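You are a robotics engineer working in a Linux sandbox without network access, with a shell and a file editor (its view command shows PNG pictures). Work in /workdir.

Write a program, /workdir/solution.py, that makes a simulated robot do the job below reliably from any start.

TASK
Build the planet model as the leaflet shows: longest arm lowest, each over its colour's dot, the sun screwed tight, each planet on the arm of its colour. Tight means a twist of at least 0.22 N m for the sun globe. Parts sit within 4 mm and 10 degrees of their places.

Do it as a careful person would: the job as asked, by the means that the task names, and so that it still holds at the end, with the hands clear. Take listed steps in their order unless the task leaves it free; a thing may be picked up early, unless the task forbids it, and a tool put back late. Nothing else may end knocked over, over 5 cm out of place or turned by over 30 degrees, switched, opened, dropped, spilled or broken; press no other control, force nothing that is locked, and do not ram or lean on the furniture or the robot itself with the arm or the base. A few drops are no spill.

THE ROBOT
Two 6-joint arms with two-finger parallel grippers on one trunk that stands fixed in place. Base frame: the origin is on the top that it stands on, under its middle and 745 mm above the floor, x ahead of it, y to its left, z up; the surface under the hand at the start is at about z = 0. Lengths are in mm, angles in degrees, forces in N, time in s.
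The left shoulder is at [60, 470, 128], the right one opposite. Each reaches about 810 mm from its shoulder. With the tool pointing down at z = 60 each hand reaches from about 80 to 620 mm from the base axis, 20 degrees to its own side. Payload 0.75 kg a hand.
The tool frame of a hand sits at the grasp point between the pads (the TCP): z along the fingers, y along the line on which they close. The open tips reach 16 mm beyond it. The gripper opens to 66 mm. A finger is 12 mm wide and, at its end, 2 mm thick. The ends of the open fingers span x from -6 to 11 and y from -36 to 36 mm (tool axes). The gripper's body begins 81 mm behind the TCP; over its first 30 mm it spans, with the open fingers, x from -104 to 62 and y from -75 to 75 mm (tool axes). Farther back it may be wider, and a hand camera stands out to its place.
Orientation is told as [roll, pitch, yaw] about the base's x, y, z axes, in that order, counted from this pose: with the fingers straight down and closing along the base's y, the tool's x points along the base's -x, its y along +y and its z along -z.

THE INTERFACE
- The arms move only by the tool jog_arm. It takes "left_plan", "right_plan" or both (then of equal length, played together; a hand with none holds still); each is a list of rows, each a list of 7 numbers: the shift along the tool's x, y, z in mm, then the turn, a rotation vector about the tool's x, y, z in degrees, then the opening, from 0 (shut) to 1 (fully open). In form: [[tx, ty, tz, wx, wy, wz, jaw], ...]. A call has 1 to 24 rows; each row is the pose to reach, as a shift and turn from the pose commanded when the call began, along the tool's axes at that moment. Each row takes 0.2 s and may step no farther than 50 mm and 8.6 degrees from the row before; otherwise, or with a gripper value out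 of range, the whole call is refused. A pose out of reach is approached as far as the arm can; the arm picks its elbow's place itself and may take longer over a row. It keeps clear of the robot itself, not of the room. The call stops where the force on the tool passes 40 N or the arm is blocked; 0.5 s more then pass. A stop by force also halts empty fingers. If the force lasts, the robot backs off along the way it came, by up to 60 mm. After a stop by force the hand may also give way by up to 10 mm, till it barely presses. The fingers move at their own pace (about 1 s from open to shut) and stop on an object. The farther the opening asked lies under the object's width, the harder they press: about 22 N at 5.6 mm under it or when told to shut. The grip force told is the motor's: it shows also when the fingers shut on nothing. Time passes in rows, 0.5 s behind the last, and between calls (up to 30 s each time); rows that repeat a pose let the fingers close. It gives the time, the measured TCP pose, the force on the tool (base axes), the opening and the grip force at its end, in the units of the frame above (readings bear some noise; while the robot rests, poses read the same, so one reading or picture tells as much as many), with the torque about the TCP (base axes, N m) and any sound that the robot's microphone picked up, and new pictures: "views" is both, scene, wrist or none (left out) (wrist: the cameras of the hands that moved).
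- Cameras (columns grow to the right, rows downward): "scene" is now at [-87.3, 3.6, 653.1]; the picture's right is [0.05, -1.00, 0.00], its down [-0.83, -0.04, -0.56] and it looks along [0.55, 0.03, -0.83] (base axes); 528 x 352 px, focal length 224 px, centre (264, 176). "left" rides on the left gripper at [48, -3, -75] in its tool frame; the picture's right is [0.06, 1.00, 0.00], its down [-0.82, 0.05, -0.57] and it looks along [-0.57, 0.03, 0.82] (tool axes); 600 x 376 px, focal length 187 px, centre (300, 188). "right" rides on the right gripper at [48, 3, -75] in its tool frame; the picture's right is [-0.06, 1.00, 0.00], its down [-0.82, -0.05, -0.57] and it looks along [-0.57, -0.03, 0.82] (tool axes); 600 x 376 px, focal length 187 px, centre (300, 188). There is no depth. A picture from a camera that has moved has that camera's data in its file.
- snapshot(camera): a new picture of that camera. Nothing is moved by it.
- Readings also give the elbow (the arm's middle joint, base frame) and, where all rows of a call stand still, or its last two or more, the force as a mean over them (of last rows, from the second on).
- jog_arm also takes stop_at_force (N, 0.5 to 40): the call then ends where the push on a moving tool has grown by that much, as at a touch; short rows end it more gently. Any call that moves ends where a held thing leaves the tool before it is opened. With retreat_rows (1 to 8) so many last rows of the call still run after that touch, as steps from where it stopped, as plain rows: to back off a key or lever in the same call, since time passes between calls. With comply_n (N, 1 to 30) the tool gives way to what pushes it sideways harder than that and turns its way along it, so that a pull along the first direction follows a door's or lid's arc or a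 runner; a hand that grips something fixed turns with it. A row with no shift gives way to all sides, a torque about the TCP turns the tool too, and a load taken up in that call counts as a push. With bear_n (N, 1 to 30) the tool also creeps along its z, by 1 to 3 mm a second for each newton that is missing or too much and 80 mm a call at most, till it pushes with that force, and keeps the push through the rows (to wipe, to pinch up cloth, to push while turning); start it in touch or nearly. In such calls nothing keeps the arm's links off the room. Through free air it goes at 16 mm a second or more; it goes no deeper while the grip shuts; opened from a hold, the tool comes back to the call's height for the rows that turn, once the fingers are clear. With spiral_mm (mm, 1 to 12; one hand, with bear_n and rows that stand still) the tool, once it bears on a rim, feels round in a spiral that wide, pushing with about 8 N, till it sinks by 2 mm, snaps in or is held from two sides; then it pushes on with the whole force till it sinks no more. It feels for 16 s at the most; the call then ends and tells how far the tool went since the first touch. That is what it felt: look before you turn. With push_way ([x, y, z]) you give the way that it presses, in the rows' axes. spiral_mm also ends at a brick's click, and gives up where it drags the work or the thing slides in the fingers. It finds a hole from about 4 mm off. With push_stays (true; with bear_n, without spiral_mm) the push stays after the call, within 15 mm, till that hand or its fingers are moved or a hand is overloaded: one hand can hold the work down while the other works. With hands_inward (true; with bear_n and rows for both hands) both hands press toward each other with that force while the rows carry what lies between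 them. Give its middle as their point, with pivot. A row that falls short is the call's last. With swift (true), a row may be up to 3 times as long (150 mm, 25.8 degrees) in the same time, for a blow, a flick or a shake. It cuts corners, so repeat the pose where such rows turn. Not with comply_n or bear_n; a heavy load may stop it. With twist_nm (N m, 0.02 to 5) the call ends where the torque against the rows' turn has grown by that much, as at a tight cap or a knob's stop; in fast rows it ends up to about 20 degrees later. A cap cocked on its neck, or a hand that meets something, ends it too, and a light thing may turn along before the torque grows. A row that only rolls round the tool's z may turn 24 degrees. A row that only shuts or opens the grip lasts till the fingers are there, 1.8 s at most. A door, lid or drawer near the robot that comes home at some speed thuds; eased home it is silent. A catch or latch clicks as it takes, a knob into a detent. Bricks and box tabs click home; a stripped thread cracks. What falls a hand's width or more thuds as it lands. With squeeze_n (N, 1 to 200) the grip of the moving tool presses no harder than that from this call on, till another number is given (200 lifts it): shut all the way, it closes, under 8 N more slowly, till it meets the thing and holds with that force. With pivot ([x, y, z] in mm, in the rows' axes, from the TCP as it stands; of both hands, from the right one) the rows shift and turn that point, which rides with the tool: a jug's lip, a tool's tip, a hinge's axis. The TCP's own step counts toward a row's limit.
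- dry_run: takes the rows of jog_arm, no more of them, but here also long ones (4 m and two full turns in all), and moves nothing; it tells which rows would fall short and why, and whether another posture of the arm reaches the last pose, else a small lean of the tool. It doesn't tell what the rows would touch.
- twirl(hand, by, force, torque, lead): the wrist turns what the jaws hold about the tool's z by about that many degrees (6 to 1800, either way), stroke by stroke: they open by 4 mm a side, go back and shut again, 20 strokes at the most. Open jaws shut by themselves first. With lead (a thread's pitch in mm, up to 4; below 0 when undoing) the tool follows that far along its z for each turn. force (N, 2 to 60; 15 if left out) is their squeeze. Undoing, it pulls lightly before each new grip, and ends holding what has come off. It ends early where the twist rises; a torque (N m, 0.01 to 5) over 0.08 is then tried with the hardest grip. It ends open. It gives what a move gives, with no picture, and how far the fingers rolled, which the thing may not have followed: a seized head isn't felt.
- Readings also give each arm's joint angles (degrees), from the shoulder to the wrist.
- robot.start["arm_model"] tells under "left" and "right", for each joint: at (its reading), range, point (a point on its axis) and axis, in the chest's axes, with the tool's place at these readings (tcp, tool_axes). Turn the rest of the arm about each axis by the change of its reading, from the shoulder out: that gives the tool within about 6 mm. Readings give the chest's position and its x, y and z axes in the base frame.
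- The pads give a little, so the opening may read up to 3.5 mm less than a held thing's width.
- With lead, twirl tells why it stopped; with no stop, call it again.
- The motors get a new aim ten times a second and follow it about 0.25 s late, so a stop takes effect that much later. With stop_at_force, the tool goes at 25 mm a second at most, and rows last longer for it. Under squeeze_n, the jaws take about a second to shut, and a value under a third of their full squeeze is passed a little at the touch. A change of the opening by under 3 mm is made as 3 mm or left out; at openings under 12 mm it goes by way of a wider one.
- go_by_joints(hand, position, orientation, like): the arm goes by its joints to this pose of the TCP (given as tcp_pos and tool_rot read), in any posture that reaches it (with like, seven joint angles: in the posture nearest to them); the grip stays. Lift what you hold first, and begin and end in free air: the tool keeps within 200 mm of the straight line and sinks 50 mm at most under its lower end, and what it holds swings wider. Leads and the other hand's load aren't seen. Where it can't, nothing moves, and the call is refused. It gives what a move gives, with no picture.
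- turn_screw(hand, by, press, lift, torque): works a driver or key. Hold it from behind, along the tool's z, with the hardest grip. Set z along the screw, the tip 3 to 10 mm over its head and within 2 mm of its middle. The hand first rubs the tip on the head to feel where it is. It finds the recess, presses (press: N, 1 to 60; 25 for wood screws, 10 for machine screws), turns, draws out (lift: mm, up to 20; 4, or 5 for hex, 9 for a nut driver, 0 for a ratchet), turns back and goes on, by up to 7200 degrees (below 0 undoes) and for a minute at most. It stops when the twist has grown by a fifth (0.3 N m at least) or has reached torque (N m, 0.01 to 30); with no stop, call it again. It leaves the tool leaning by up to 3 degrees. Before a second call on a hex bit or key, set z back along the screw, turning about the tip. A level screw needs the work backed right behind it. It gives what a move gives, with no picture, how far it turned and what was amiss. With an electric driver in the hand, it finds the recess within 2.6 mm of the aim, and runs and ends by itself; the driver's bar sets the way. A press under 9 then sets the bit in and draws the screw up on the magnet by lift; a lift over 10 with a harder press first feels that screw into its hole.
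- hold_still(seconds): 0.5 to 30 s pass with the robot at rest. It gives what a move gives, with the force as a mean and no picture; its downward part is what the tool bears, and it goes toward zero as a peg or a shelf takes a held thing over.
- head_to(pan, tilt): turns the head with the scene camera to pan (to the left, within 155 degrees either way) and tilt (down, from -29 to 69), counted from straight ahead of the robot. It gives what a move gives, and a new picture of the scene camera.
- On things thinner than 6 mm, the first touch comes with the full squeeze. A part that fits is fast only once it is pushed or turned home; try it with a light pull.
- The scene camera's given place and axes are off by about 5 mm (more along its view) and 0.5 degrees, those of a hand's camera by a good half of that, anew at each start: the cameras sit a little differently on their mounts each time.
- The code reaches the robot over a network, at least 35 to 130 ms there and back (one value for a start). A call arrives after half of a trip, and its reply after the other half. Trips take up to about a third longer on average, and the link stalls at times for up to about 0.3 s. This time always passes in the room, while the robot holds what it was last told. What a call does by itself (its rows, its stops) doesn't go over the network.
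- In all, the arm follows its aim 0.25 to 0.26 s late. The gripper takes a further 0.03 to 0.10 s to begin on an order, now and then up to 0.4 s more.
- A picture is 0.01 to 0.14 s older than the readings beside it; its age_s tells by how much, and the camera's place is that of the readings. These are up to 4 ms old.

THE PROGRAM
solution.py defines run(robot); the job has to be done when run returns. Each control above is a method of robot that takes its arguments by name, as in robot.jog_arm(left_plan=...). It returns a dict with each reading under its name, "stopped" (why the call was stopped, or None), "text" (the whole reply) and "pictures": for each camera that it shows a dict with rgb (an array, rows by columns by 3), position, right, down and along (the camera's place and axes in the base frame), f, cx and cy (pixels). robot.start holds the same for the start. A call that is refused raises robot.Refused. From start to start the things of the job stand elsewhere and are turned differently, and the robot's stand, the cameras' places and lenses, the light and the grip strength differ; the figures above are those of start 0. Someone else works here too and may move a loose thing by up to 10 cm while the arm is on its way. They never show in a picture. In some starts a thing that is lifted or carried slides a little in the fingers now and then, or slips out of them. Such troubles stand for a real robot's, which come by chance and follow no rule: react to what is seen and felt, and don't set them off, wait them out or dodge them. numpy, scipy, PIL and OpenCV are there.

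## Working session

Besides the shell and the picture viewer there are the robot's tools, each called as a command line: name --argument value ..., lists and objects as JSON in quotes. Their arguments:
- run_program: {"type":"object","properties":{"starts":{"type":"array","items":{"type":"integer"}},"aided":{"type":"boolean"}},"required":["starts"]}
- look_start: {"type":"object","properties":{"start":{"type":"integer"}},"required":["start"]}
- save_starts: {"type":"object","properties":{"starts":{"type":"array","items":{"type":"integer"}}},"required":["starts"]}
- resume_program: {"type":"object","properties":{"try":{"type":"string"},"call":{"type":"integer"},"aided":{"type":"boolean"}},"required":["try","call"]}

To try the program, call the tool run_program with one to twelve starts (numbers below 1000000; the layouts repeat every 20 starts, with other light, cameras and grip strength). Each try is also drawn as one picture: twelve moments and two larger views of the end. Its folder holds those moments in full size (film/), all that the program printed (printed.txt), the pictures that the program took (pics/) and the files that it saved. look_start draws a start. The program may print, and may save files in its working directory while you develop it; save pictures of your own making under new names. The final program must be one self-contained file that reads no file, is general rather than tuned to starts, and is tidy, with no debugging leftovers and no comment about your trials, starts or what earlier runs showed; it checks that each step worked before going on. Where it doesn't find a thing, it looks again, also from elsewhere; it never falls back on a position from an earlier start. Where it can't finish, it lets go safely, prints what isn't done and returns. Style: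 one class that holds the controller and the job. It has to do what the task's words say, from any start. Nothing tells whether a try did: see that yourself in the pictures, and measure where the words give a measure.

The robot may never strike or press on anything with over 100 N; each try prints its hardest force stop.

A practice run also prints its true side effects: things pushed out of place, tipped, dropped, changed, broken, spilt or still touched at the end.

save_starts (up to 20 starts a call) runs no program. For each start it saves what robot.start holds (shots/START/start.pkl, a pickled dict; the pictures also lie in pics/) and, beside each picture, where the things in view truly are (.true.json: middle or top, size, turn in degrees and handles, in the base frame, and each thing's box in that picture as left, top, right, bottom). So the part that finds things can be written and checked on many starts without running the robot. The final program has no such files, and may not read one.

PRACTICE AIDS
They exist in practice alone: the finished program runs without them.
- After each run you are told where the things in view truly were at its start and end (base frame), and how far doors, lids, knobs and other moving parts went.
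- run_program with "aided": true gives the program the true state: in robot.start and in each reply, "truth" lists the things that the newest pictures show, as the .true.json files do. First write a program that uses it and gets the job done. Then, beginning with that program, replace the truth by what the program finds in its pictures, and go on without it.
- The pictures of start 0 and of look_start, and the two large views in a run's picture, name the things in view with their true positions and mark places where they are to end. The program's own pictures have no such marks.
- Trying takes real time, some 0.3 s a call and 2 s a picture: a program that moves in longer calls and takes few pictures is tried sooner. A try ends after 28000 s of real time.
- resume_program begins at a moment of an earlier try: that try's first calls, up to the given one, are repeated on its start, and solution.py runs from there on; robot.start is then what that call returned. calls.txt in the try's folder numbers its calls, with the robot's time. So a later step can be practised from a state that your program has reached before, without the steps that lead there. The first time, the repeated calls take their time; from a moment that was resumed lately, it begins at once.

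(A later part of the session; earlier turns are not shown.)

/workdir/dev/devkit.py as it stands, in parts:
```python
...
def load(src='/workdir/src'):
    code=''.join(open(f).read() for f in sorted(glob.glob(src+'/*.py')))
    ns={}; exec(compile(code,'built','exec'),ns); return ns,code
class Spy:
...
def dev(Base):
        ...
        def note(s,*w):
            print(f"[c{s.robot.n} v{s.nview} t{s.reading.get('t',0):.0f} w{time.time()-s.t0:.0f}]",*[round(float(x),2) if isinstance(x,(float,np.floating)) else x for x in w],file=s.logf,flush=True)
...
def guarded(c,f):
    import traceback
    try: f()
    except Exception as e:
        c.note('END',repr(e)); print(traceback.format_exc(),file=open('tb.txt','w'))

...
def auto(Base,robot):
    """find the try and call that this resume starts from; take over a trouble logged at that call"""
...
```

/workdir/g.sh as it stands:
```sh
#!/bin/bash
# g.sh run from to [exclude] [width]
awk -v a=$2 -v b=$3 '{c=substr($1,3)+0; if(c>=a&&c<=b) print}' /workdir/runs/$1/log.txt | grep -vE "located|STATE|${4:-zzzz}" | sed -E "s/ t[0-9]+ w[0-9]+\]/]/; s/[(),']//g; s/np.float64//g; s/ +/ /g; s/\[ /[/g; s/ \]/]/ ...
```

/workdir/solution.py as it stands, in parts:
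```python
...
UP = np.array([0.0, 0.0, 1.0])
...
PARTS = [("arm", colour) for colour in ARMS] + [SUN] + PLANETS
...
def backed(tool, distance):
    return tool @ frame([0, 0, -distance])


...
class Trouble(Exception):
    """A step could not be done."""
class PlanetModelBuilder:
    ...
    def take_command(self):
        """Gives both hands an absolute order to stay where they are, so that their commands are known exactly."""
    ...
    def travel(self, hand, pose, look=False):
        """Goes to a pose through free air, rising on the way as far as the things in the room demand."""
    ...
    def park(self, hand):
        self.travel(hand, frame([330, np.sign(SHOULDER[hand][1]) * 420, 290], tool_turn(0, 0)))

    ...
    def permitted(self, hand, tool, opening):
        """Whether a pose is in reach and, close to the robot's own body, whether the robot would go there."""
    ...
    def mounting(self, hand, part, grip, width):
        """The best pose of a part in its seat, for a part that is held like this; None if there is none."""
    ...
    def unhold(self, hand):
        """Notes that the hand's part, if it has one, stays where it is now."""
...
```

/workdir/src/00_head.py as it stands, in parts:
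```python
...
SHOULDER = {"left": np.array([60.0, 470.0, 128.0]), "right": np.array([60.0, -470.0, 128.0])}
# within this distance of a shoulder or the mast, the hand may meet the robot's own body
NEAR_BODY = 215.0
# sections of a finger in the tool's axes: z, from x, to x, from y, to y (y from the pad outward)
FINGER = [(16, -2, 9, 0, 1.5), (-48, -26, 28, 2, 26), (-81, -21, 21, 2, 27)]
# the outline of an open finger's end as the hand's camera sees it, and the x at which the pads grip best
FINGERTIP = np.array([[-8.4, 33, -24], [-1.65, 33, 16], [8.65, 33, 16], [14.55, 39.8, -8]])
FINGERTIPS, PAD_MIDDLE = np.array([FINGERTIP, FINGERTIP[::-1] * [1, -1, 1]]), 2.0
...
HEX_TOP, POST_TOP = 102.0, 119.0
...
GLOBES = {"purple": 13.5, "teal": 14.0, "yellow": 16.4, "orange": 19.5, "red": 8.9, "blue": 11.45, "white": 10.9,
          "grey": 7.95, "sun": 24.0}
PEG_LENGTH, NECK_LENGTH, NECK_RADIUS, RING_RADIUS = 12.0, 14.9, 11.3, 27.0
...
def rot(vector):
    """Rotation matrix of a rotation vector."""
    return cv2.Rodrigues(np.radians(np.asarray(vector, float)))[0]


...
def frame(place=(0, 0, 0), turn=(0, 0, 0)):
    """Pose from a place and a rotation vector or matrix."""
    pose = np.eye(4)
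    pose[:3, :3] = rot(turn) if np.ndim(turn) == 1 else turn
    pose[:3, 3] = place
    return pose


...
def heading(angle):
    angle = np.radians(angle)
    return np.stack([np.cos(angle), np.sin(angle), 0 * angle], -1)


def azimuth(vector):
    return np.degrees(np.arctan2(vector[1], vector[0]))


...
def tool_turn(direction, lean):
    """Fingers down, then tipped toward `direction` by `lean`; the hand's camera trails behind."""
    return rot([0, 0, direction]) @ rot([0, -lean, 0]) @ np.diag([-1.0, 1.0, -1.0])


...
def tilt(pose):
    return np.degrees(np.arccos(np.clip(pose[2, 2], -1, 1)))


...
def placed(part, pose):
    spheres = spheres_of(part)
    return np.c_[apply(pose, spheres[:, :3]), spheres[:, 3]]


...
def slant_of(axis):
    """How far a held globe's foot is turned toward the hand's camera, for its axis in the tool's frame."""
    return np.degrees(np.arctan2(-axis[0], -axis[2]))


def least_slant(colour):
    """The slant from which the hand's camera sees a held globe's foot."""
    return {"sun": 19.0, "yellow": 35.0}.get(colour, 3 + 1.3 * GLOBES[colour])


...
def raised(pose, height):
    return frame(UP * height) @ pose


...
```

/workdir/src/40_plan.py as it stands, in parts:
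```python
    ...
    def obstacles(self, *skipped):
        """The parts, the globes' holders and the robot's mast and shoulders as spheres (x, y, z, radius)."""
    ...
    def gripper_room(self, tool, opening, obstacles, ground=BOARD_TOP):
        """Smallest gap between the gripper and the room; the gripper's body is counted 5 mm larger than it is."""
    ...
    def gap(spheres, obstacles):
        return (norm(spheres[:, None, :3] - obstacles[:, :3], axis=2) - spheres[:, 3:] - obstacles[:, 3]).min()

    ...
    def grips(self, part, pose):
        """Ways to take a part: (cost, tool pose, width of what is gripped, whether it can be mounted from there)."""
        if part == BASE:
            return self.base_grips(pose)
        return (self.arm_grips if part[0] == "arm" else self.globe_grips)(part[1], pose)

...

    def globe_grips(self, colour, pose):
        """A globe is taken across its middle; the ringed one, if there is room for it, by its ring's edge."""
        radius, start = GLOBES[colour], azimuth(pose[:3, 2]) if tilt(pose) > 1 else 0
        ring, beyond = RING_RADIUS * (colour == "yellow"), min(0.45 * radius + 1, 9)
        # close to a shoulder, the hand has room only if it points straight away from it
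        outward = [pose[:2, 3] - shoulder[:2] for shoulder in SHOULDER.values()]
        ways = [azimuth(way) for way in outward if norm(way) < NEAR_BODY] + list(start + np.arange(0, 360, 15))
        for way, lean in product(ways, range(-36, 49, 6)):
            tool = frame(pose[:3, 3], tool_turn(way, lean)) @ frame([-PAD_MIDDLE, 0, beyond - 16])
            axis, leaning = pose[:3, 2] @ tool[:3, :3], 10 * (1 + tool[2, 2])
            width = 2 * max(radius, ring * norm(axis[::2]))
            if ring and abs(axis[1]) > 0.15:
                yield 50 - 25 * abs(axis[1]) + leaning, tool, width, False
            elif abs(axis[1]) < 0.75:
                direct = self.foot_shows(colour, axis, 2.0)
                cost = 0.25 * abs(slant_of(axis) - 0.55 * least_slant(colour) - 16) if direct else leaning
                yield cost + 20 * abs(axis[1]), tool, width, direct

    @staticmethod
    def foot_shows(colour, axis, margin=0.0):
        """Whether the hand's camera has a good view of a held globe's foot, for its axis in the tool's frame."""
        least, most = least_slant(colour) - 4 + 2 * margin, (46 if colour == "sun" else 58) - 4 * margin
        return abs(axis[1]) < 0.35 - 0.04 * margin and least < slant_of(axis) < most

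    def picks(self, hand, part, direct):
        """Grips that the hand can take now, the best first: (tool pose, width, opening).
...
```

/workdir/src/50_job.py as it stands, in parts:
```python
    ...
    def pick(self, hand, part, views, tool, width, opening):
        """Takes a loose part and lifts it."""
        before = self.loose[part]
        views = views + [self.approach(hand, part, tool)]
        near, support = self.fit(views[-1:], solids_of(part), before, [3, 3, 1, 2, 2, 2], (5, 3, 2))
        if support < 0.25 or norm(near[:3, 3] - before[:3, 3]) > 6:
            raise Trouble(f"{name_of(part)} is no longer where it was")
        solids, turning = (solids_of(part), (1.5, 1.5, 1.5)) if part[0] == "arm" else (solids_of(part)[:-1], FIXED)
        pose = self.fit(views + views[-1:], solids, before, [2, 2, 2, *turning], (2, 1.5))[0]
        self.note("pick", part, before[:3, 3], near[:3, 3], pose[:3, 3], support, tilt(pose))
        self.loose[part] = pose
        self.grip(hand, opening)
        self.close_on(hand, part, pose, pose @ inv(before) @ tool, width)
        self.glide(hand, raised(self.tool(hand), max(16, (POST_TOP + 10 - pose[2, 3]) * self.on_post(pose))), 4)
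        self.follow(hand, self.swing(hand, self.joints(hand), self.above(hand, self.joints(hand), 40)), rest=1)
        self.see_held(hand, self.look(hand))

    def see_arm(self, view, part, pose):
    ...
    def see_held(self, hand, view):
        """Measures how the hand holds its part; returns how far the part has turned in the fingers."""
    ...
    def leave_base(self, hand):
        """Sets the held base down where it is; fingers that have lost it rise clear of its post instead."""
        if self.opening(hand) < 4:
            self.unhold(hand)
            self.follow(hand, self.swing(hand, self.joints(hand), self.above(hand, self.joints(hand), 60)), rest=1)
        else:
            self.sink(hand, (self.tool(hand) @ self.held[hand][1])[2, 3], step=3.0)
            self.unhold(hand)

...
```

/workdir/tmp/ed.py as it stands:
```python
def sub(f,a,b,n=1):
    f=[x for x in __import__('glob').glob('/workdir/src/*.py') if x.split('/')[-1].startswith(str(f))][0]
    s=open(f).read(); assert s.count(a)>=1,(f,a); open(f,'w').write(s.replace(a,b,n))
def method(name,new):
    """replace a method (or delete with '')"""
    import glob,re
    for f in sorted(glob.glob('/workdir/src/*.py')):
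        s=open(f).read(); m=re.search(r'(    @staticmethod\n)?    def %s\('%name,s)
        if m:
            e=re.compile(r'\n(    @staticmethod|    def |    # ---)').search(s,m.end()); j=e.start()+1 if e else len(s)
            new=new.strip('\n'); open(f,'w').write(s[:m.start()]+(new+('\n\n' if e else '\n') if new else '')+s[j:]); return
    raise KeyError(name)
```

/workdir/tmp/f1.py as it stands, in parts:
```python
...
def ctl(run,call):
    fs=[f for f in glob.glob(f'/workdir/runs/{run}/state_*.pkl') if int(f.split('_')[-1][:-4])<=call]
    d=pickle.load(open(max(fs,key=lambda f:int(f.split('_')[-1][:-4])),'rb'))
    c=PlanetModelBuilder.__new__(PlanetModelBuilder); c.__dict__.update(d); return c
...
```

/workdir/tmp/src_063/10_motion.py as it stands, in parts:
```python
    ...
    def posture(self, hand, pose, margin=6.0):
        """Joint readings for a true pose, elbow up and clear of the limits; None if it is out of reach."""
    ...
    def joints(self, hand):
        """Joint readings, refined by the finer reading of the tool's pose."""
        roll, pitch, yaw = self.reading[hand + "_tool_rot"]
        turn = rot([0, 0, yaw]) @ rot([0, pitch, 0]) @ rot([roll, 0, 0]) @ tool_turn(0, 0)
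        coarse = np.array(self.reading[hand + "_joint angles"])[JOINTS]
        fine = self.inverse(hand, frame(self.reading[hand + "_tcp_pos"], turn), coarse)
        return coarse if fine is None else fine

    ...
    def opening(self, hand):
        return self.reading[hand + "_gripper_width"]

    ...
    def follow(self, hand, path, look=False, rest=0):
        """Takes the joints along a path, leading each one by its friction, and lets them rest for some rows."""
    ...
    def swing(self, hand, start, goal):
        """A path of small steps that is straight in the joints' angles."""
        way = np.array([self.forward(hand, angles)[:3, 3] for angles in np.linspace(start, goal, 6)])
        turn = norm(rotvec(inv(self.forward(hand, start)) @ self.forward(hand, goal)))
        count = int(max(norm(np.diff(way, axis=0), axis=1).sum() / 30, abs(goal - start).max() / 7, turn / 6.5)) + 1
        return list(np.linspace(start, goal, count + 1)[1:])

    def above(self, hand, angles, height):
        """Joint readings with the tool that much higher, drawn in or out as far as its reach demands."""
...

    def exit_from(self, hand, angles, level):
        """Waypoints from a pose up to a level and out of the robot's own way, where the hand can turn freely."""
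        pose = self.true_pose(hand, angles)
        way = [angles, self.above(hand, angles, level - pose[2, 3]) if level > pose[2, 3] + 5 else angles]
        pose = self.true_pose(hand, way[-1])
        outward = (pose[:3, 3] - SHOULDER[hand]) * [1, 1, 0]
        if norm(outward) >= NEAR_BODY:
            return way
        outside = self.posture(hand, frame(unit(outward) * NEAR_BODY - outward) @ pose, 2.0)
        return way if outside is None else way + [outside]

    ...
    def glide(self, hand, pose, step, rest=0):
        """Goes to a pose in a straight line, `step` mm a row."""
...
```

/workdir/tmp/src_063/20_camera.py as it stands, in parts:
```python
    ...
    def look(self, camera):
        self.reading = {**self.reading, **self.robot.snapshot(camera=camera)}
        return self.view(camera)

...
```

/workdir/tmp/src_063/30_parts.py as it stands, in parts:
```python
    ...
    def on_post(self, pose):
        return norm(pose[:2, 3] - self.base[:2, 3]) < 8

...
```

```bash
cd /workdir && cat > tmp/f10.py <<'E'
import sys; sys.path.insert(0,'/workdir/tmp')
from f1 import *
from multiprocessing import Pool
run='064_start2046'; c=ctl(run,800); c.note=lambda *w:None; c.held={}
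print(c.base[:3,3],azimuth(c.base[:3,0]),list(c.mounted)[8:],c.held)
mast=np.array([[0,0,z,np.interp(z,[50,130],[47,22])] for z in range(0,600,15)])
c.permitted=lambda hand,tool,op: c.posture(hand,tool) is not None and c.gripper_room(tool,op,mast,-50)>9
part=('globe','teal'); c.loose={}
def job(xy):
    place=np.array([*xy,14.]); r=norm(place[:2]-c.base[:2,3])
    if r<28 or 100<r<114 or norm(xy)<60: return ' '
    place[2]+=18*(r<100)
    c.loose[part]=frame(place,heading(xy[0]*7+xy[1]*3)*60)
    if c.gap(placed(part,c.loose[part]),c.obstacles(part))<0: return ' '
    return next((h[0] for h in ('right','left') if next(c.picks(h,part,False),None) is not None),'#')
xs=range(440,39,-25); ys=range(200,-201,-25)
with Pool(2) as p: R=p.map(job,[(x,y) for x in xs for y in ys])
for i,x in enumerate(xs): print(f'{x:4d}',' '.join(R[i*len(ys):(i+1)*len(ys)]))
E
time OMP_NUM_THREADS=1 python tmp/f10.py
```

```text
[253.74  -7.46   0.45] 153.5517794198933 [('globe', 'sun'), ('globe', 'grey'), ('globe', 'white'), ('globe', 'blue'), ('globe', 'red')] {}
 440 l l l r r l r r r r r r r r #    
 415 l l l l r r r r r r r r r r # # #
 390 l l l l l l r l r l # r r r # # #
 365 l l l l l r r l     r r r r # # #
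 340 l l l l l l   # # #     # r #    
 315 l l l l l   # # #     #   r # # #
 290 l l l l   # # # #   # # # # # # #
 265 l l l l   # # #           r # # #
 240 l l l l   # # #     # # # # #    
 215 r l l l l # #     # # #   r # # #
 190 r l l r l   #   # # # #   r # # #
 165 r r r r l #     # # r   r r r r r
 140 r r r l l l   #   # r r r r r r r
 115 r r r l l     # # # r r r r r r r
  90 r r r l l l # # # # r r r r r r r
  65 r r r l r l # #   # # r r r r r r
  40 r r r r l l #       # r r r r r r
real	1m26.568s
user	2m44.335s
sys	0m0.112s
```

```bash
cd /workdir && cat > tmp/f11.py <<'E'
import sys; sys.path.insert(0,'/workdir/tmp')
from f1 import *
from multiprocessing import Pool
run='064_start2046'; c=ctl(run,int(sys.argv[1])); c.note=lambda *w:None; c.held={}
print(c.base[:3,3],azimuth(c.base[:3,0]),list(c.mounted)[8:],c.held)
part=('globe',sys.argv[2]); c.loose={}; rad=GLOBES[part[1]]; obs=c.obstacles(part); obs=obs[norm(obs[:,:2]-c.base[:2,3],axis=1)<300]
def job(xy):
    place=np.array([*xy,rad]); r=norm(place[:2]-c.base[:2,3])
    if r<28 or 100<r: return '   '
    place[2]+=18
    if c.gap(np.array([[*place,rad]]),obs)<0: return '   '
    best=-99
    for way,lean,side in product(range(0,360,15),range(-48,49,12),range(-36,37,12)):
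        tool=frame(place,tool_turn(way,lean))@frame(turn=[side,0,0])@frame([-2,0,min(0.45*rad+1,9)-16])
        if tool[2,2]>-0.6: continue
        room=c.gripper_room(tool,2*rad+6,obs,17)
        if room>best and any(c.posture(h,tool) is not None for h in SHOULDER): best=room
    return f'{best:3.0f}'
xs=range(345,150,-20); ys=range(90,-101,-20)
with Pool(2) as p: R=p.map(job,[(x,y) for x in xs for y in ys])
for i,x in enumerate(xs): print(f'{x:4d}',' '.join(R[i*len(ys):(i+1)*len(ys)]))
E
time OMP_NUM_THREADS=1 python tmp/f11.py 800 teal;  OMP_NUM_THREADS=1 python tmp/f11.py 425 sun;  OMP_NUM_THREADS=1 python tmp/f11.py 620 red
```

```text
[253.74  -7.46   0.45] 153.5517794198933 [('globe', 'sun'), ('globe', 'grey'), ('globe', 'white'), ('globe', 'blue'), ('globe', 'red')] {}
 345               5   5   5   3            
 325           4   4   1   0           3    
 305       5   4   4   1  -4           2   5
 285       4   3  -2  -4          -2   1   3
 265   4   1  -3  -4                        
 245   5   4  -4  -5                        
 225       2  -1  -3      -7  -6  -3  -0   5
 205       3   1  -2      -6  -2   3   0   5
 185           2       0  -4  -2   4   4    
 165                   1   2   1   2        
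[251.35  -4.43   0.04] 152.65302478765412 [] {}
 345              15   9   8                
 325          14  14   6   4                
 305      12   9  12   8              10    
 285       6   4   9               2   3   8
 265                                        
 245                                        
 225                               1   4  10
 205       8   5           2           9  10
 185      10  11       8   2          10    
 165                   6   4   9            
[252.78  -8.28   0.57] 153.84657091233618 [('globe', 'sun')] {}
 345               3   2   4   2            
 325           2   2   1   0  -1       3    
 305       4   2   0  -0  -3      -3   1   4
 285       2  -0  -0  -1  -4      -3  -0   2
 265   2  -0  -0  -4              -4  -2   1
 245   2  -2  -3  -3              -4  -3  -1
 225      -0  -1  -3          -4  -3  -0   3
 205       3   1  -2      -4  -2  -0  -1   2
 185           2      -2  -2  -3   0   2    
 165                   1   2   2   2        
real	0m17.967s
user	0m33.051s
sys	0m0.103s
```

```bash
cd /workdir && for r in 063_start5127 063_start147 049_start87 049_start107 047_start67; do echo $r; awk '$1>560 {k=$4; if(k==p){n++} else { if(p!="" && (p=="go_by_joints" || (p=="dry_run" && n>5))) printf "%s:%s*%d ", s, substr(p,1,3), n; p=k; n=1; s=$1}} END {print "end", $1}' runs/$r/calls.txt; cat runs/$r/printed.txt | head -5; done
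```

```text
063_start5127
703:dry*69 778:go_*2 781:go_*2 789:dry*269 1059:go_*2 1067:dry*255 1400:go_*2 1473:go_*2 end 1695
The planet model is built.
063_start147
690:dry*92 790:go_*2 793:go_*2 801:dry*268 1223:go_*2 1227:go_*2 end 1369
The planet model is built.
049_start87
683:dry*77 end 1047
The planet model is built.
049_start107
716:dry*69 end 1008
The planet model is built.
047_start67
776:dry*272 1049:go_*2 1058:dry*272 1331:go_*2 1339:dry*199 end 1802
The planet model is built.
```

```bash
cd /workdir && awk '($1>=698 && $1<=704) || ($1>=770 && $1<=790) || ($1>=1055 && $1<=1068) || ($1>=1318 && $1<=1345)' runs/063_start5127/calls.txt | tr '\n' ';'; echo; awk '($1>=780 && $1<=802) || ($1>=1066 && $1<=1085)' runs/063_start147/calls.txt | tr '\n' ';'; echo; ./g.sh 048_start167 0 5000 | head -40;  diff <(sed -n '/def picks/,/def seat_of/p' tmp/final_049.py) <(sed -n '/def picks/,/def seat_of/p' tmp/final_063.py)
```

```text
698 1140.3 s jog_arm;699 1143.8 s jog_arm;700 1143.9 s dry_run;701 1147.3 s jog_arm;702 1150.5 s jog_arm;703 1151.1 s dry_run;704 1151.1 s dry_run;770 1156.2 s dry_run;771 1156.2 s dry_run;772 1160.8 s jog_arm;773 1160.9 s snapshot;774 1162.3 s jog_arm;775 1164.1 s jog_arm;776 1164.9 s jog_arm;777 1166.3 s jog_arm;778 1167.0 s go_by_joints;779 1167.8 s go_by_joints;780 1172.0 s jog_arm;781 1172.8 s go_by_joints;782 1173.5 s go_by_joints;783 1174.9 s jog_arm;784 1175.0 s dry_run;785 1179.9 s jog_arm;786 1180.1 s dry_run;787 1183.7 s jog_arm;788 1187.0 s jog_arm;789 1187.6 s dry_run;790 1187.7 s dry_run;1055 1204.4 s dry_run;1056 1204.5 s dry_run;1057 1204.5 s dry_run;1058 1207.3 s jog_arm;1059 1208.0 s go_by_joints;1060 1208.8 s go_by_joints;1061 1209.8 s jog_arm;1062 1209.8 s dry_run;1063 1214.6 s jog_arm;1064 1214.7 s dry_run;1065 1218.3 s jog_arm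;1066 1221.7 s jog_arm;1067 1222.3 s dry_run;1068 1222.3 s dry_run;1318 1238.3 s dry_run;1319 1238.3 s dry_run;1320 1238.4 s dry_run;1321 1238.4 s dry_run;1322 1241.6 s jog_arm;1323 1244.6 s jog_arm;1324 1244.6 s snapshot;1325 1246.1 s jog_arm;1326 1247.8 s jog_arm;1327 1249.8 s jog_arm;1328 1251.0 s jog_arm;1329 1251.8 s jog_arm;1330 1252.6 s jog_arm;1331 1254.0 s jog_arm;1332 1256.3 s jog_arm;1333 1257.5 s jog_arm;1334 1257.5 s snapshot;1335 1262.2 s jog_arm;1336 1266.4 s jog_arm;1337 1268.6 s jog_arm;1338 1270.2 s jog_arm;1339 1271.9 s jog_arm;1340 1273.1 s jog_arm;1341 1274.2 s jog_arm;1342 1276.8 s jog_arm;1343 1278.4 s jog_arm;1344 1281.6 s jog_arm;1345 1284.7 s jog_arm;
780 1160.8 s dry_run;781 1160.9 s dry_run;782 1165.7 s jog_arm;783 1165.7 s snapshot;784 1167.1 s jog_arm;785 1168.9 s jog_arm;786 1170.2 s jog_arm;787 1170.9 s jog_arm;788 1171.7 s jog_arm;789 1172.9 s jog_arm;790 1173.6 s go_by_joints;791 1174.4 s go_by_joints;792 1178.6 s jog_arm;793 1179.3 s go_by_joints;794 1180.1 s go_by_joints;795 1181.5 s jog_arm;796 1181.6 s dry_run;797 1186.6 s jog_arm;798 1186.7 s dry_run;799 1190.2 s jog_arm;800 1193.6 s jog_arm;801 1194.3 s dry_run;802 1194.4 s dry_run;1066 1212.6 s dry_run;1067 1212.7 s dry_run;1068 1212.7 s dry_run;1069 1217.1 s jog_arm;1070 1217.2 s snapshot;1071 1218.7 s jog_arm;1072 1220.4 s jog_arm;1073 1222.4 s jog_arm;1074 1223.2 s jog_arm;1075 1223.9 s jog_arm;1076 1225.1 s jog_arm;1077 1226.3 s jog_arm;1078 1228.7 s jog_arm;1079 1229.9 s jog_arm;1080 1230.0 s snapshot;1081 1234.0 s jog_arm;1082 1237.8 s jog_arm;1083 1240.0 s jog_arm;1084 1241.6 s jog_arm;1085 1243.4 s jog_arm;
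26c26,27
<             if self.posture(hand, backed(tool, 45)) is not None and self.permitted(hand, tool, opening):
---
>             way = [backed(tool, back) for back in (0, 22, 45)]
>             if self.posture(hand, way[-1]) is not None and all(self.permitted(hand, each, opening) for each in way):
```

```bash
cd /workdir && cat > tmp/sol_sh.py <<'E'
import sys; sys.path.insert(0,'/workdir/dev')
import devkit; ns,_=devkit.load(); globals().update(ns)
def run(robot):
    c=devkit.dev(PlanetModelBuilder)(robot)
    def go():
        c.base=frame([250,0,0]); c.take_command(); c.park('right'); c.park('left')
        c.note(c.chain['right'][4].T)
        def tool(r,lean,roll,side):
            return frame(SHOULDER['right']*[1,1,0]+heading(30)*r+UP*31,tool_turn(30,lean))@frame(turn=[side,0,0])@frame(turn=[0,0,roll])@frame([-2,0,-11])
        leans=(-10,-18,-26,-34,-42,-50)
        c.note('lean      ',leans)
        for side,roll in [(0,r) for r in (0,20,-20,40,60,90,180)]+[(s,r) for s in (18,36) for r in (-60,-30,0,30,60)]:
            row=[]
            for lean in leans:
                lo,hi=90,154
                while hi-lo>2:
                    m=(lo+hi)/2
                    if c.permitted('right',tool(m,lean,roll,side),30): hi=m
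                    else: lo=m
                row.append(f"{hi:4.0f}"+('p' if c.posture('right',tool(lo,lean,roll,side)) is None else ' '))
            c.note(f'{side:4d} {roll:4d}',' '.join(row))
        for lean in leans: c.note(lean,c.posture('right',tool(124,lean,0,0),0.0),c.posture('right',backed(tool(124,lean,0,0),45),0.0))
    devkit.guarded(c,go)
E
cp tmp/sol_sh.py solution.py
```

```text
(no output)
```

run_program --starts '[0]' --aided true

```text
start 0: the program ran to its end; ended at 45 s after 484 calls; force stops 0; side effects: none; picture: runs/067_start0/film.png
truly, at the start (base frame, mm): planet model base middle [354.0, 97.0, 60.0], turned -38.0 degrees; purple planet arm middle [302.0, 352.0, 55.0], turned 1.0 degrees; neptune globe middle [364.0, -173.0, 27.0], turned 107.0 degrees; teal planet arm middle [292.0, 468.0, 50.0], turned 1.0 degrees; uranus globe middle [183.0, -440.0, 10.0], turned -36.0 degrees; yellow planet arm middle [286.0, 294.0, 44.0], turned 1.0 degrees; saturn globe middle [340.0, -265.0, 33.0], turned 180.0 degrees; orange planet arm middle [277.0, 410.0, 39.0], turned 1.0 degrees; jupiter globe middle [422.0, -147.0, 34.0], turned 142.0 degrees; red planet arm middle [443.0, 412.0, 33.0], turned -179.0 degrees; mars globe middle [255.0, -298.0, 23.0], turned -67.0 degrees; blue planet arm middle [451.0, 296.0, 28.0], turned -179.0 degrees; earth globe middle [340.0, -345.0, 27.0], turned 180.0 degrees; white planet arm middle [455.0, 470.0, 22.0], turned -179.0 degrees; venus globe middle [191.0, -185.0, 25.0], turned 175.0 degrees; grey planet arm middle [463.0, 354.0, 17.0], turned -179.0 degrees
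truly, at the end (base frame, mm): planet model base middle [354.0, 97.0, 60.0], turned -38.0 degrees; purple planet arm middle [302.0, 352.0, 55.0], turned 1.0 degrees; neptune globe middle [364.0, -173.0, 27.0], turned 107.0 degrees; teal planet arm middle [292.0, 468.0, 50.0], turned 1.0 degrees; uranus globe middle [183.0, -440.0, 10.0], turned -36.0 degrees; yellow planet arm middle [286.0, 294.0, 44.0], turned 1.0 degrees; saturn globe middle [340.0, -265.0, 33.0], turned 180.0 degrees; orange planet arm middle [277.0, 410.0, 39.0], turned 1.0 degrees; jupiter globe middle [422.0, -147.0, 34.0], turned 142.0 degrees; red planet arm middle [443.0, 412.0, 33.0], turned -179.0 degrees; mars globe middle [255.0, -298.0, 23.0], turned -67.0 degrees; blue planet arm middle [451.0, 296.0, 28.0], turned -179.0 degrees; earth globe middle [340.0, -345.0, 27.0], turned 180.0 degrees; white planet arm middle [455.0, 470.0, 22.0], turned -179.0 degrees; venus globe middle [191.0, -185.0, 25.0], turned 175.0 degrees; grey planet arm middle [463.0, 354.0, 17.0], turned -179.0 degrees
```

```bash
cd /workdir && cp tmp/final_063.py solution.py; d=$(ls -d runs/067_*); sed 's/^\[c[^]]*\]//' $d/log.txt; grep -o "fall short.*" $d/texts.txt | cut -c1-230 | sed 's/.*(row//; s/;.*//; s/[0-9]\+/N/g' | sort | uniq -c | sort -rn | head
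```

```text
 [[-175. -104.    2. -175. -105. -175.]
 [ 175.   70.  178.  175.  126.  175.]]
 lean       (-10, -18, -26, -34, -42, -50)
    0    0  122   122   122   126   126   126 
    0   20  134   134   134   134   134   132 
    0  -20  138   138   138   138   136   134 
    0   40  152   146   146   144   144   142 
    0   60  154   154   154   154   152   148 
    0   90  154   154   154   154   154   150 
    0  180  154p  154p  154p  154p  154p  154p
   18  -60  154   154   154   154   152   150 
   18  -30  148   148   148   150   148   146 
   18    0  124   124   128   128   130   134 
   18   30  146   138   136   134   134   130 
   18   60  154   154   152   152   150   146 
   36  -60  154   154   154   154   154   152 
   36  -30  150   150   150   152   152   152 
   36    0  128   126   128   130   132   136 
   36   30  148   140   136   132   128   124 
   36   60  154   154   154   150   146   142 
 -10 [ 30.   -24.79 153.39  -0.    61.44  -0.05] [ 30.   -29.73 146.6   -0.    73.18  -0.05]
 -18 [ 30.   -17.05 149.26  -0.    65.84  -0.05] [ 30.   -20.86 142.19  -0.    76.71  -0.05]
 -26 [ 30.    -9.66 145.24  -0.    70.46  -0.05] [ 30.   -12.43 137.85  -0.    80.62  -0.05]
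 -34 [ 30.    -2.54 141.38  -0.    75.21  -0.05] [ 30.    -4.37 133.63  -0.    84.78  -0.05]
 -42 [ 30.     4.33 137.7   -0.    80.02  -0.05] [ 30.     3.37 129.57  -0.    89.1   -0.05]
 -50 [ 30.    10.99 134.22  -0.    84.84  -0.05] [ 30.    10.84 125.69  -0.    93.51  -0.05]
    346  N: the arm would meet the robot's body
```

```bash
cd /workdir && cat > tmp/e1.py <<'E'
import sys; sys.path.insert(0,'/workdir/tmp')
from ed import *
method('globe_grips','''
    def globe_grips(self, colour, pose):
        """A globe is taken across its middle; the ringed one, if there is room for it, by its ring's edge."""
        radius, start = GLOBES[colour], azimuth(pose[:3, 2]) if tilt(pose) > 1 else 0
        ring, beyond = RING_RADIUS * (colour == "yellow"), min(0.45 * radius + 1, 9)
        # close to a shoulder, the hand has room only if it points away from it and keeps to the globe's far side
        outward = min((pose[:2, 3] - shoulder[:2] for shoulder in SHOULDER.values()), key=norm)
        spare, ways = norm(outward) - SHOULDER_ROOM, start + np.arange(0, 360, 15)
        ways = [*ways[45 * abs(heading(ways - azimuth(outward))[:, 1]) < spare]] + [azimuth(outward)] * int(spare < 45)
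        reach = frame([np.clip(spare, -4, 0) - PAD_MIDDLE, 0, beyond - 16])
        # under the model's arms, it may have to lean sideways too
        sides = range(-36, 37, 12) if norm(pose[:2, 3] - self.base[:2, 3]) < 190 else [0]
        for way, lean, side in product(ways, range(-48, 49, 6), sides):
            tool = frame(pose[:3, 3], tool_turn(way, lean) @ rot([side, 0, 0])) @ reach
            axis, leaning = pose[:3, 2] @ tool[:3, :3], 10 * (1 + tool[2, 2])
            width, awkward = 2 * max(radius, ring * norm(axis[::2])), side != 0 or lean < -36
            if ring and abs(axis[1]) > 0.15:
                yield 50 - 25 * abs(axis[1]) + leaning + 50 * awkward, tool, width, False
            elif abs(axis[1]) < 0.75:
                direct = self.foot_shows(colour, axis, 2.0) and not awkward
                cost = 0.25 * abs(slant_of(axis) - 0.55 * least_slant(colour) - 16) if direct else leaning
                yield cost + 20 * abs(axis[1]) + 50 * awkward, tool, width, direct
''')
sub('00','''NEAR_BODY = 215.0
''','''NEAR_BODY = 215.0
# how far from a shoulder's axis the fingers have to stay
SHOULDER_ROOM = 127.0
''')
sub('50','''        self.glide(hand, raised(self.tool(hand), max(16, (POST_TOP + 10 - pose[2, 3]) * self.on_post(pose))), 4)
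        self.follow(hand, self.swing(hand, self.joints(hand), self.above(hand, self.joints(hand), 40)), rest=1)
        self.see_held(hand, self.look(hand))
''','''        self.lift(hand, max(16, (POST_TOP + 10 - pose[2, 3]) * self.on_post(pose)))
        self.see_held(hand, self.look(hand))

    def lift(self, hand, height):
        """Lifts what the hand has taken, slowly at first; from under the model's arms, by the freest way."""
        def freedom(shift):
            poses = [frame(shift * share) @ start for share in (0.25, 0.5, 0.75, 1)]
            poses += [raised(poses[-1], rise) for rise in (20, 40, 70)]
            if self.posture(hand, poses[3], 2.0) is None:
                return -np.inf
            rooms = [min(self.gripper_room(pose, self.opening(hand), obstacles, -50),
                         self.gap(placed(part, pose @ grip), obstacles)) for pose in poses]
            return min(3, *rooms) - 0.01 * norm(shift[:2])

        (part, grip), start, obstacles, shifts = self.held[hand], self.tool(hand), self.obstacles(), [UP * height]
        if part[0] == "globe" and 20 < norm((start @ grip - self.base)[:2, 3]) < 190:
            shifts += [heading(way) * far + UP * rise for way in range(0, 360, 30)
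                       for far, rise in ((12, 25), (25, 8), (25, 40), (50, 25))]
        self.glide(hand, frame(max(shifts, key=freedom)) @ start, 4)
        self.rise(hand, 40)
''')
sub('50','''            self.follow(hand, self.swing(hand, self.joints(hand), self.above(hand, self.joints(hand), 60)), rest=1)
''','''            self.rise(hand, 60)
''')
sub('10','''    def exit_from(self''','''    def rise(self, hand, height):
        self.follow(hand, self.swing(hand, self.joints(hand), self.above(hand, self.joints(hand), height)), rest=1)

    def exit_from(self''')
E
python tmp/e1.py; grep -n "self.above(" src/*.py; time OMP_NUM_THREADS=1 python tmp/f10.py
```

```text
src/10_motion.py:187:        self.follow(hand, self.swing(hand, self.joints(hand), self.above(hand, self.joints(hand), height)), rest=1)
src/10_motion.py:192:        way = [angles, self.above(hand, angles, level - pose[2, 3]) if level > pose[2, 3] + 5 else angles]
src/10_motion.py:221:        self.travel(hand, self.true_pose(hand, self.above(hand, self.needed_posture(hand, pose), height)))
src/50_job.py:337:        path = [self.above(hand, self.needed_posture(hand, pose), more) for pose in way]
src/80_main.py:94:                clear = self.above(hand, self.joints(hand), max(160 - height, 30))
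[253.74  -7.46   0.45] 153.5517794198933 [('globe', 'sun'), ('globe', 'grey'), ('globe', 'white'), ('globe', 'blue'), ('globe', 'red')] {}
 440 l l l r r l r r r r r r r r #    
 415 l l l l r r r r r r r r r r # # #
 390 l l l l r r r r r r r r r r # # #
 365 l l l l l r r l     r r r r # # #
 340 l l l l l l   l # #     r r #    
 315 l l l l l   l # #     r   r # # #
 290 l l l l   l # # #   # # r r # # #
 265 l l l l   # # #           r # # #
 240 l r l l   # # #     # # r # #    
 215 r l l l l r #     # # #   r # # #
 190 r l r r l   #   # # # r   r r # #
 165 r r r r l l     # # r   r r r r r
 140 r r r l l l   #   # r r r r r r r
 115 r r r l l     # # r r r r r r r r
  90 r r r l l l # # # r r r r r r r r
  65 r r r l r l # #   r # r r r r r r
  40 r r r r l l #       # r r r r r r
real	5m28.303s
user	10m21.768s
sys	0m0.101s
```

```bash
cd /workdir && ls runs/064_start2046/state_* | sed 's/.*_//; s/.pkl//' | sort -n | tr '\n' ' '; cat > tmp/sol_drop.py <<'E'
import sys; sys.path.insert(0,'/workdir/dev')
import devkit; ns,_=devkit.load(); globals().update(ns)
SEED=1; COUNT={'sun':3}
def run(robot):
    c=devkit.auto(PlanetModelBuilder,robot); rng=np.random.default_rng(SEED); left={p:COUNT.get(p[1],1) for p in PARTS}; orig=type(c).mount_globe
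    def mount(s,hand):
        part,grip=s.held[hand]
        if left[part]<=0: return orig(s,hand)
        left[part]-=1
        pose=s.mounting(hand,part,grip,s.opening(hand))
        for _ in range(50):
            shift=np.r_[rng.uniform(-40,40),rng.uniform(-120,0),55]; tool=frame(shift)@pose@inv(grip)
            if s.posture(hand,tool) is not None and s.room(hand,tool,s.obstacles())>10: break
        s.travel(hand,tool); s.grip(hand,s.opening(hand)+10); s.note('DROP',part,(tool@grip)[:3,3]); s.unhold(hand); s.failures=0
        raise Trouble('dropped on purpose')
    type(c).mount_globe=mount
    devkit.guarded(c,c.build)
E
cp tmp/sol_drop.py solution.py
```

```text
38 57 61 65 85 110 130 154 179 199 216 236 260 275 291 307 329 345 384 401 423 440 448 464 471 483 514 589 604 636 657 675 692 723 740 778 795 798 805 821 852 869 908 928 957 975 1002 1007 1009 
```

resume_program --try "064_start2046" --call 423 --aided true

```text
start 2046: the program ran to its end; ended at 1481 s after 343 calls; force stops 1, the hardest at 47 N; side effects: none; picture: runs/068_start2046/film.png
truly, at the start (base frame, mm): planet model base middle [344.0, 36.0, 60.0], turned -82.0 degrees; purple planet arm middle [293.0, 362.0, 55.0], turned -3.0 degrees; neptune globe middle [473.0, -202.0, 27.0], turned -146.0 degrees; teal planet arm middle [291.0, 478.0, 50.0], turned -3.0 degrees; uranus globe middle [236.0, -381.0, 28.0], turned 59.0 degrees; yellow planet arm middle [275.0, 305.0, 44.0], turned -3.0 degrees; saturn globe middle [340.0, -265.0, 33.0], turned 180.0 degrees; orange planet arm middle [272.0, 421.0, 39.0], turned -3.0 degrees; jupiter globe middle [354.0, -139.0, 26.0], turned 12.0 degrees; red planet arm middle [438.0, 413.0, 33.0], turned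 177.0 degrees; mars globe middle [284.0, -208.0, 23.0], turned 154.0 degrees; blue planet arm middle [392.0, 232.0, 20.0], turned -163.0 degrees; earth globe middle [323.0, -326.0, 25.0], turned -22.0 degrees; white planet arm middle [454.0, 471.0, 22.0], turned 177.0 degrees; venus globe middle [200.0, -302.0, 25.0], turned -77.0 degrees; grey planet arm middle [455.0, 354.0, 17.0], turned 177.0 degrees
truly, at the end (base frame, mm): planet model base middle [250.0, -4.0, 60.0], turned 153.0 degrees; purple planet arm middle [184.0, 32.0, 65.0], turned 151.0 degrees; neptune globe middle [473.0, -202.0, 27.0], turned -146.0 degrees; teal planet arm middle [309.0, -35.0, 71.0], turned -28.0 degrees; uranus globe middle [236.0, -381.0, 28.0], turned 59.0 degrees; yellow planet arm middle [257.0, -62.0, 76.0], turned -84.0 degrees; saturn globe middle [340.0, -265.0, 33.0], turned -180.0 degrees; orange planet arm middle [248.0, 48.0, 81.0], turned 93.0 degrees; jupiter globe middle [354.0, -139.0, 26.0], turned 12.0 degrees; red planet arm middle [215.0, -27.0, 87.0], turned -146.0 degrees; mars globe middle [284.0, -208.0, 23.0], turned 154.0 degrees; blue planet arm middle [281.0, 17.0, 92.0], turned 33.0 degrees; earth globe middle [323.0, -326.0, 25.0], turned -22.0 degrees; white planet arm middle [224.0, 10.0, 98.0], turned 153.0 degrees; venus globe middle [200.0, -302.0, 25.0], turned -77.0 degrees; grey planet arm middle [272.0, -14.0, 102.0], turned -26.0 degrees
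(np.float64(0.2584540122960699), '064_start2046', 423)
Gave up on the sun: the sun is nowhere to be seen
Not done: the sun, the grey globe, the white globe, the blue globe, the red globe, the orange globe, the yellow globe, the teal globe, the purple globe
```

```bash
cd /workdir && cp tmp/final_063.py solution.py; d=$(ls -d runs/068_*); cat $d/tb.txt; ./g.sh ${d#runs/} 0 9999 "\] (base|socket|foot|try|rest|at grip|peg|sun|held|gripped) " 150
```

```text
[c430 v104] pick globe sun [459.73 -122.64 21.73] [459.69 -122.63 21.78] [459.69 -122.63 21.78] 0.55 79.44
[c444 v106] put down globe sun [136.31 -174.09 24.48] 75.75
[c455 v109] pick globe sun [134.24 -180.68 23.77] [134.01 -180.86 22.9] [134.11 -180.73 23.52] 0.85 72.33
[c470 v110] DROP globe sun [252.34 -10.33 199.94]
[c470 v110] TROUBLE dropped on purpose
[c482 v115] pick globe sun [92.44 -223.3 23.97] [91.66 -223.48 23.34] [91.77 -223.42 23.4] 0.84 70.68
[c493 v116] DROP globe sun [222.93 -10.55 199.94]
[c493 v116] TROUBLE dropped on purpose
[c508 v120] TROUBLE the sun is no longer where it was
[c515 v121] TROUBLE the sun isnt where it was
[c535 v129] pick globe sun [71.05 99.67 23.34] [71.81 99.65 23.67] [71.83 99.64 23.81] 0.66 95.84
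[c552 v131] put down globe sun [138.48 -190.68 23.25] 65.97
[c562 v134] pick globe sun [139.75 -189.65 23.71] [139.39 -189.47 23.01] [139.62 -189.67 23.6] 0.81 71.51
[c575 v136] put down globe sun [139.28 -207.3 23.49] 67.44
[c584 v139] pick globe sun [139.76 -206.52 23.9] [139.79 -206.74 23.3] [139.75 -206.58 23.54] 0.85 60.61
[c595 v140] DROP globe sun [236.34 -73.59 199.94]
[c595 v140] TROUBLE dropped on purpose
[c601 v142] TROUBLE the sun isnt where it was
[c618 v154] TROUBLE the sun is nowhere to be seen
[c636 v166] TROUBLE the sun is nowhere to be seen
[c654 v178] TROUBLE the sun is nowhere to be seen
[c672 v190] TROUBLE the sun is nowhere to be seen
[c690 v202] TROUBLE the sun is nowhere to be seen
[c708 v214] TROUBLE the sun is nowhere to be seen
[c726 v226] TROUBLE the sun is nowhere to be seen
[c744 v238] TROUBLE the sun is nowhere to be seen
[c762 v250] TROUBLE the sun is nowhere to be seencat: runs/068_start2046/tb.txt: No such file or directory
```

```bash
cd /workdir && cat > tmp/f5.py <<'E'
import pickle,glob,sys,numpy as np
run=sys.argv[1]; last=None
for f in sorted(glob.glob(f'runs/{run}/v/*.pkl')):
    v=pickle.load(open(f,'rb'))
    for t in v['truth'] or []:
        if t['name'].startswith(sys.argv[2]):
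            k=(tuple(t['centre']),t['tilt'])
            if k!=last: print(f[-7:-4],v['call'],v['camera'],k)
            last=k
E
python tmp/f5.py 068_start2046 sun; ./g.sh 068_start2046 553 576; ls runs/068_start2046/film
```

```text
[c560 v133] peg sun [-0.62 0.75 0.2] 4.24 -0.23 0.0
[c562 v134] pick globe sun [139.75 -189.65 23.71] [139.39 -189.47 23.01] [139.62 -189.67 23.6] 0.81 71.51
[c567 v134] at grip [-0.47 0.12 -0.41]
[c568 v134] gripped globe sun 46.2 48.0 25.3
[c571 v135] foot False 0.71 0.71
[c571 v135] held globe sun [1.43 -0.06 6.54] [-0.96 -0.01 -0.3] -75.74 0.73 46.2 0
[c572 v136] foot False 0.68 0.68
[c572 v136] held globe sun [1.46 -0.09 6.56] [-0.96 -0.01 -0.3] -75.69 0.71 46.2 0
[c575 v136] put down globe sun [139.28 -207.3 23.49] 67.44
00_153s.png
01_192s.png
02_246s.png
03_288s.png
04_362s.png
05_451s.png
06_558s.png
07_688s.png
08_846s.png
09_991s.png
10_1223s.png
11_1481s.png
```

View /workdir/runs/068_start2046/film.png

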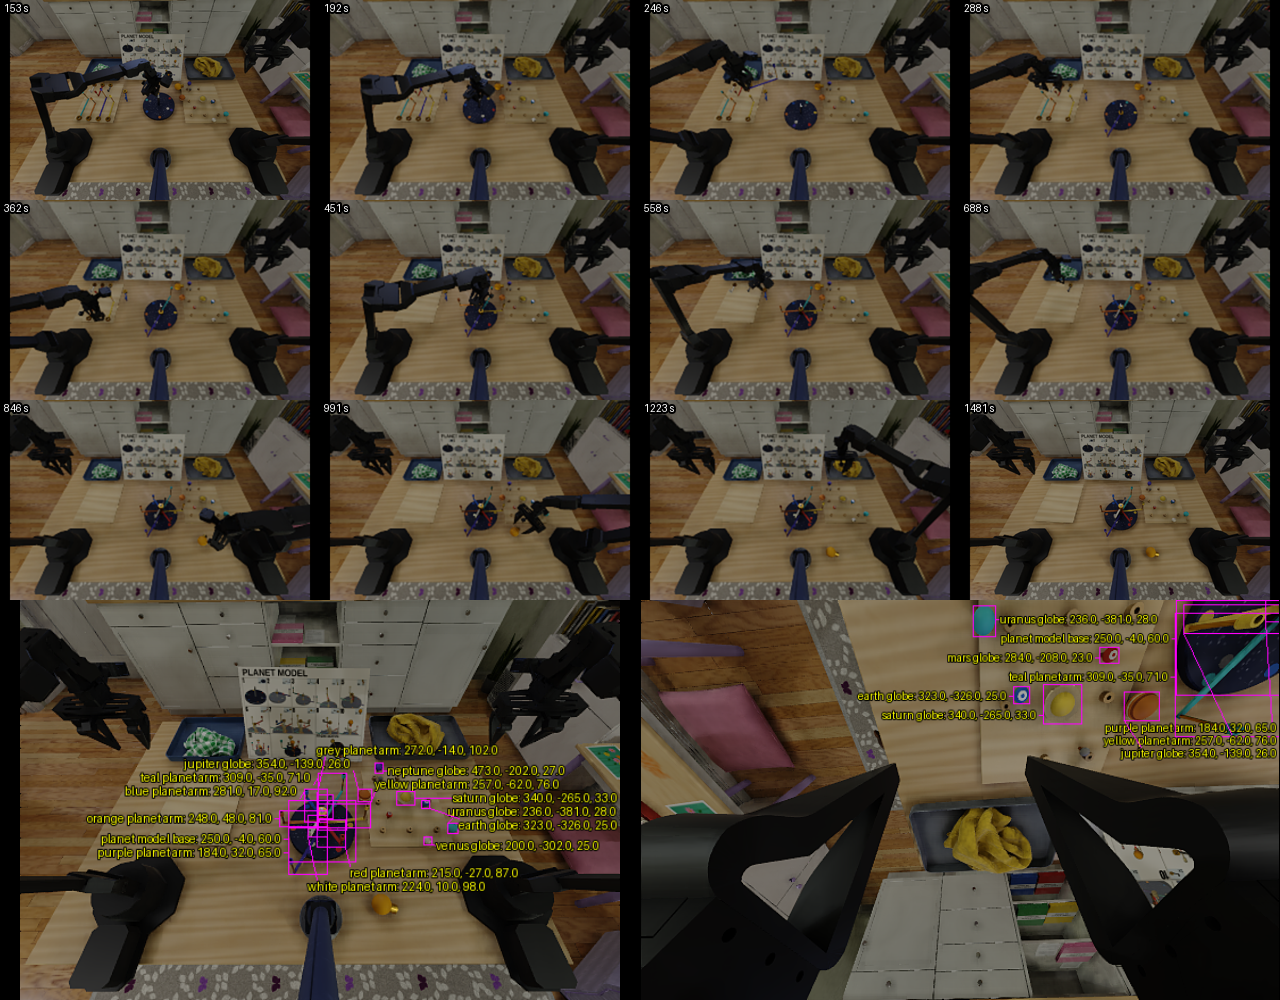

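```bash
cd /workdir && sed -n '/def probe/,/def climb/p' src/30_parts.py; grep -n "def park" -A14 src/*.py | cut -d- -f3-
```

```text
    def probe(self, view, material, points):
        """How well the picture suits a material at these points of the room, and whether it shows them."""
        tone = self.tone(view, material)
        pixels = np.nan_to_num(self.project(view, points))
        column, row = (np.clip(pixels[..., i] + 0.5, 0, tone.shape[1 - i] - 1).astype(int) for i in (0, 1))
        return tone[row, column], view["free"][row, column] * view["plain"][row, column]

    def evidence(self, views, groups):
        """Mean support for each of many guesses; a group is (material, points by guess, weight)."""
        score = 0.0
        for material, points, weight in groups:
            total = count = 0.0
            for view in views:
                places = points(view) if callable(points) else points
                tone, shown = self.probe(view, material, places)
                shown = shown * np.minimum(260 / norm(places[:, :1] - view["pose"][:3, 3], axis=2), 1.3) ** 3
                total, count = total + (tone * shown).mean(1), count + shown.mean(1)
            score = score + weight * total / (count + 0.12)
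        return score

    def ball_evidence(self, views, material, radius, centres, inner=(0.45, 0.78)):
        def rings(shares):
            flat = np.vstack([circle(share * radius, 0, 8) for share in shares])[:, :2]
            return lambda view: centres[:, None] + flat @ across(centres - view["pose"][:3, 3])

        return self.evidence(views, [(material, rings(inner), 1.0), (material, rings([1.15 + 2 / radius]), -1.0)])

    def arm_evidence(self, views, colour, turns, middles):
        """Support for an arm with these turns and these middles of its hub."""
        reach, height = ARMS[colour]
        line = np.linspace([19, 0, 2], [reach - 4, 0, 2], 9)
        cup = [[reach, 0, height - 3], [reach, 0, height - 10]]
        hub = np.vstack([circle(10.5, HUB_HEIGHT - 1, 7), circle(10.5, 4, 3)])
        beside = np.vstack([line[1::2] + [0, 9, 5], line[1::2] - [0, 9, -5], [[reach + 13, 0, 2]]])
        groups = [(colour, line, 0.45), (colour, cup, 0.2), ("brass", hub, 0.35), (colour, beside, -0.3),
                  ("brass", circle(22, 5, 8)[1:], -0.2)]
        origins, axes = (middles - turns[:, :, 2] * HUB_HEIGHT / 2)[:, None], turns.transpose(0, 2, 1)
        return self.evidence(views, [(material, origins + np.array(points) @ axes, weight)
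                                     for material, points, weight in groups])

    def peaks(self, views, material, radius, heights, near, count):
        """The likeliest centres of round things of a material, near a place or on the whole table."""
        (x0, y0), (x1, y1) = ((50, -640), (570, 640)) if near is None else (near[:2] - 25, near[:2] + 25)
        grid = np.stack(np.meshgrid(np.arange(x0, x1, 4.0), np.arange(y0, y1, 4.0), heights), -1).reshape(-1, 3)
        grid[:, 2] += DISC_TOP * self.on_disc(grid)
        sides = circle(0.7 * radius, 0, 2)
        grid = np.vstack([piece[self.evidence(views, [(material, piece[:, None] + sides, 1.0)]) > 0.2]
                          for piece in np.array_split(grid, len(grid) // 20000 + 1)])
        scores, found = self.ball_evidence(views, material, radius, grid), []
        while len(found) < count and len(grid) and scores.max() > 0.1:
            found.append(grid[scores.argmax()])
            far = norm(grid[:, :2] - found[-1][:2], axis=1) > 1.5 * radius
            grid, scores = grid[far], scores[far]
        return found

    @staticmethod
    def climb(score, start, spread, rounds=5):
src/20_camera.py:180:    def park(self, hand):
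        self.travel(hand, frame([330, np.sign(SHOULDER[hand][1]) * 420, 290], tool_turn(0, 0)))

    def calibrate(self, hand, fingertips):
        """Looks at the base from several sides and postures to learn where the hand and its camera truly are."""
        sightings, cost = [], 0.0
        for turn, slant, distance, tip in CALIBRATION_VIEWS:
            middle = self.base[:3, 3]
            direction = azimuth(middle - SHOULDER[hand]) + turn
            eye = middle + distance * (UP * np.cos(np.radians(slant)) - heading(direction) * np.sin(np.radians(slant)))
            for back in range(0, 200, 20):
                place = eye - back * unit((middle - SHOULDER[hand]) * [1, 1, 0])
                sight = unit(middle - place)
                side = unit(np.cross(sight, heading(direction)))
                aim = frame(place, np.c_[-side, np.cross(sight, -side), sight]) @ frame(turn=[-18, 0, 0])
```

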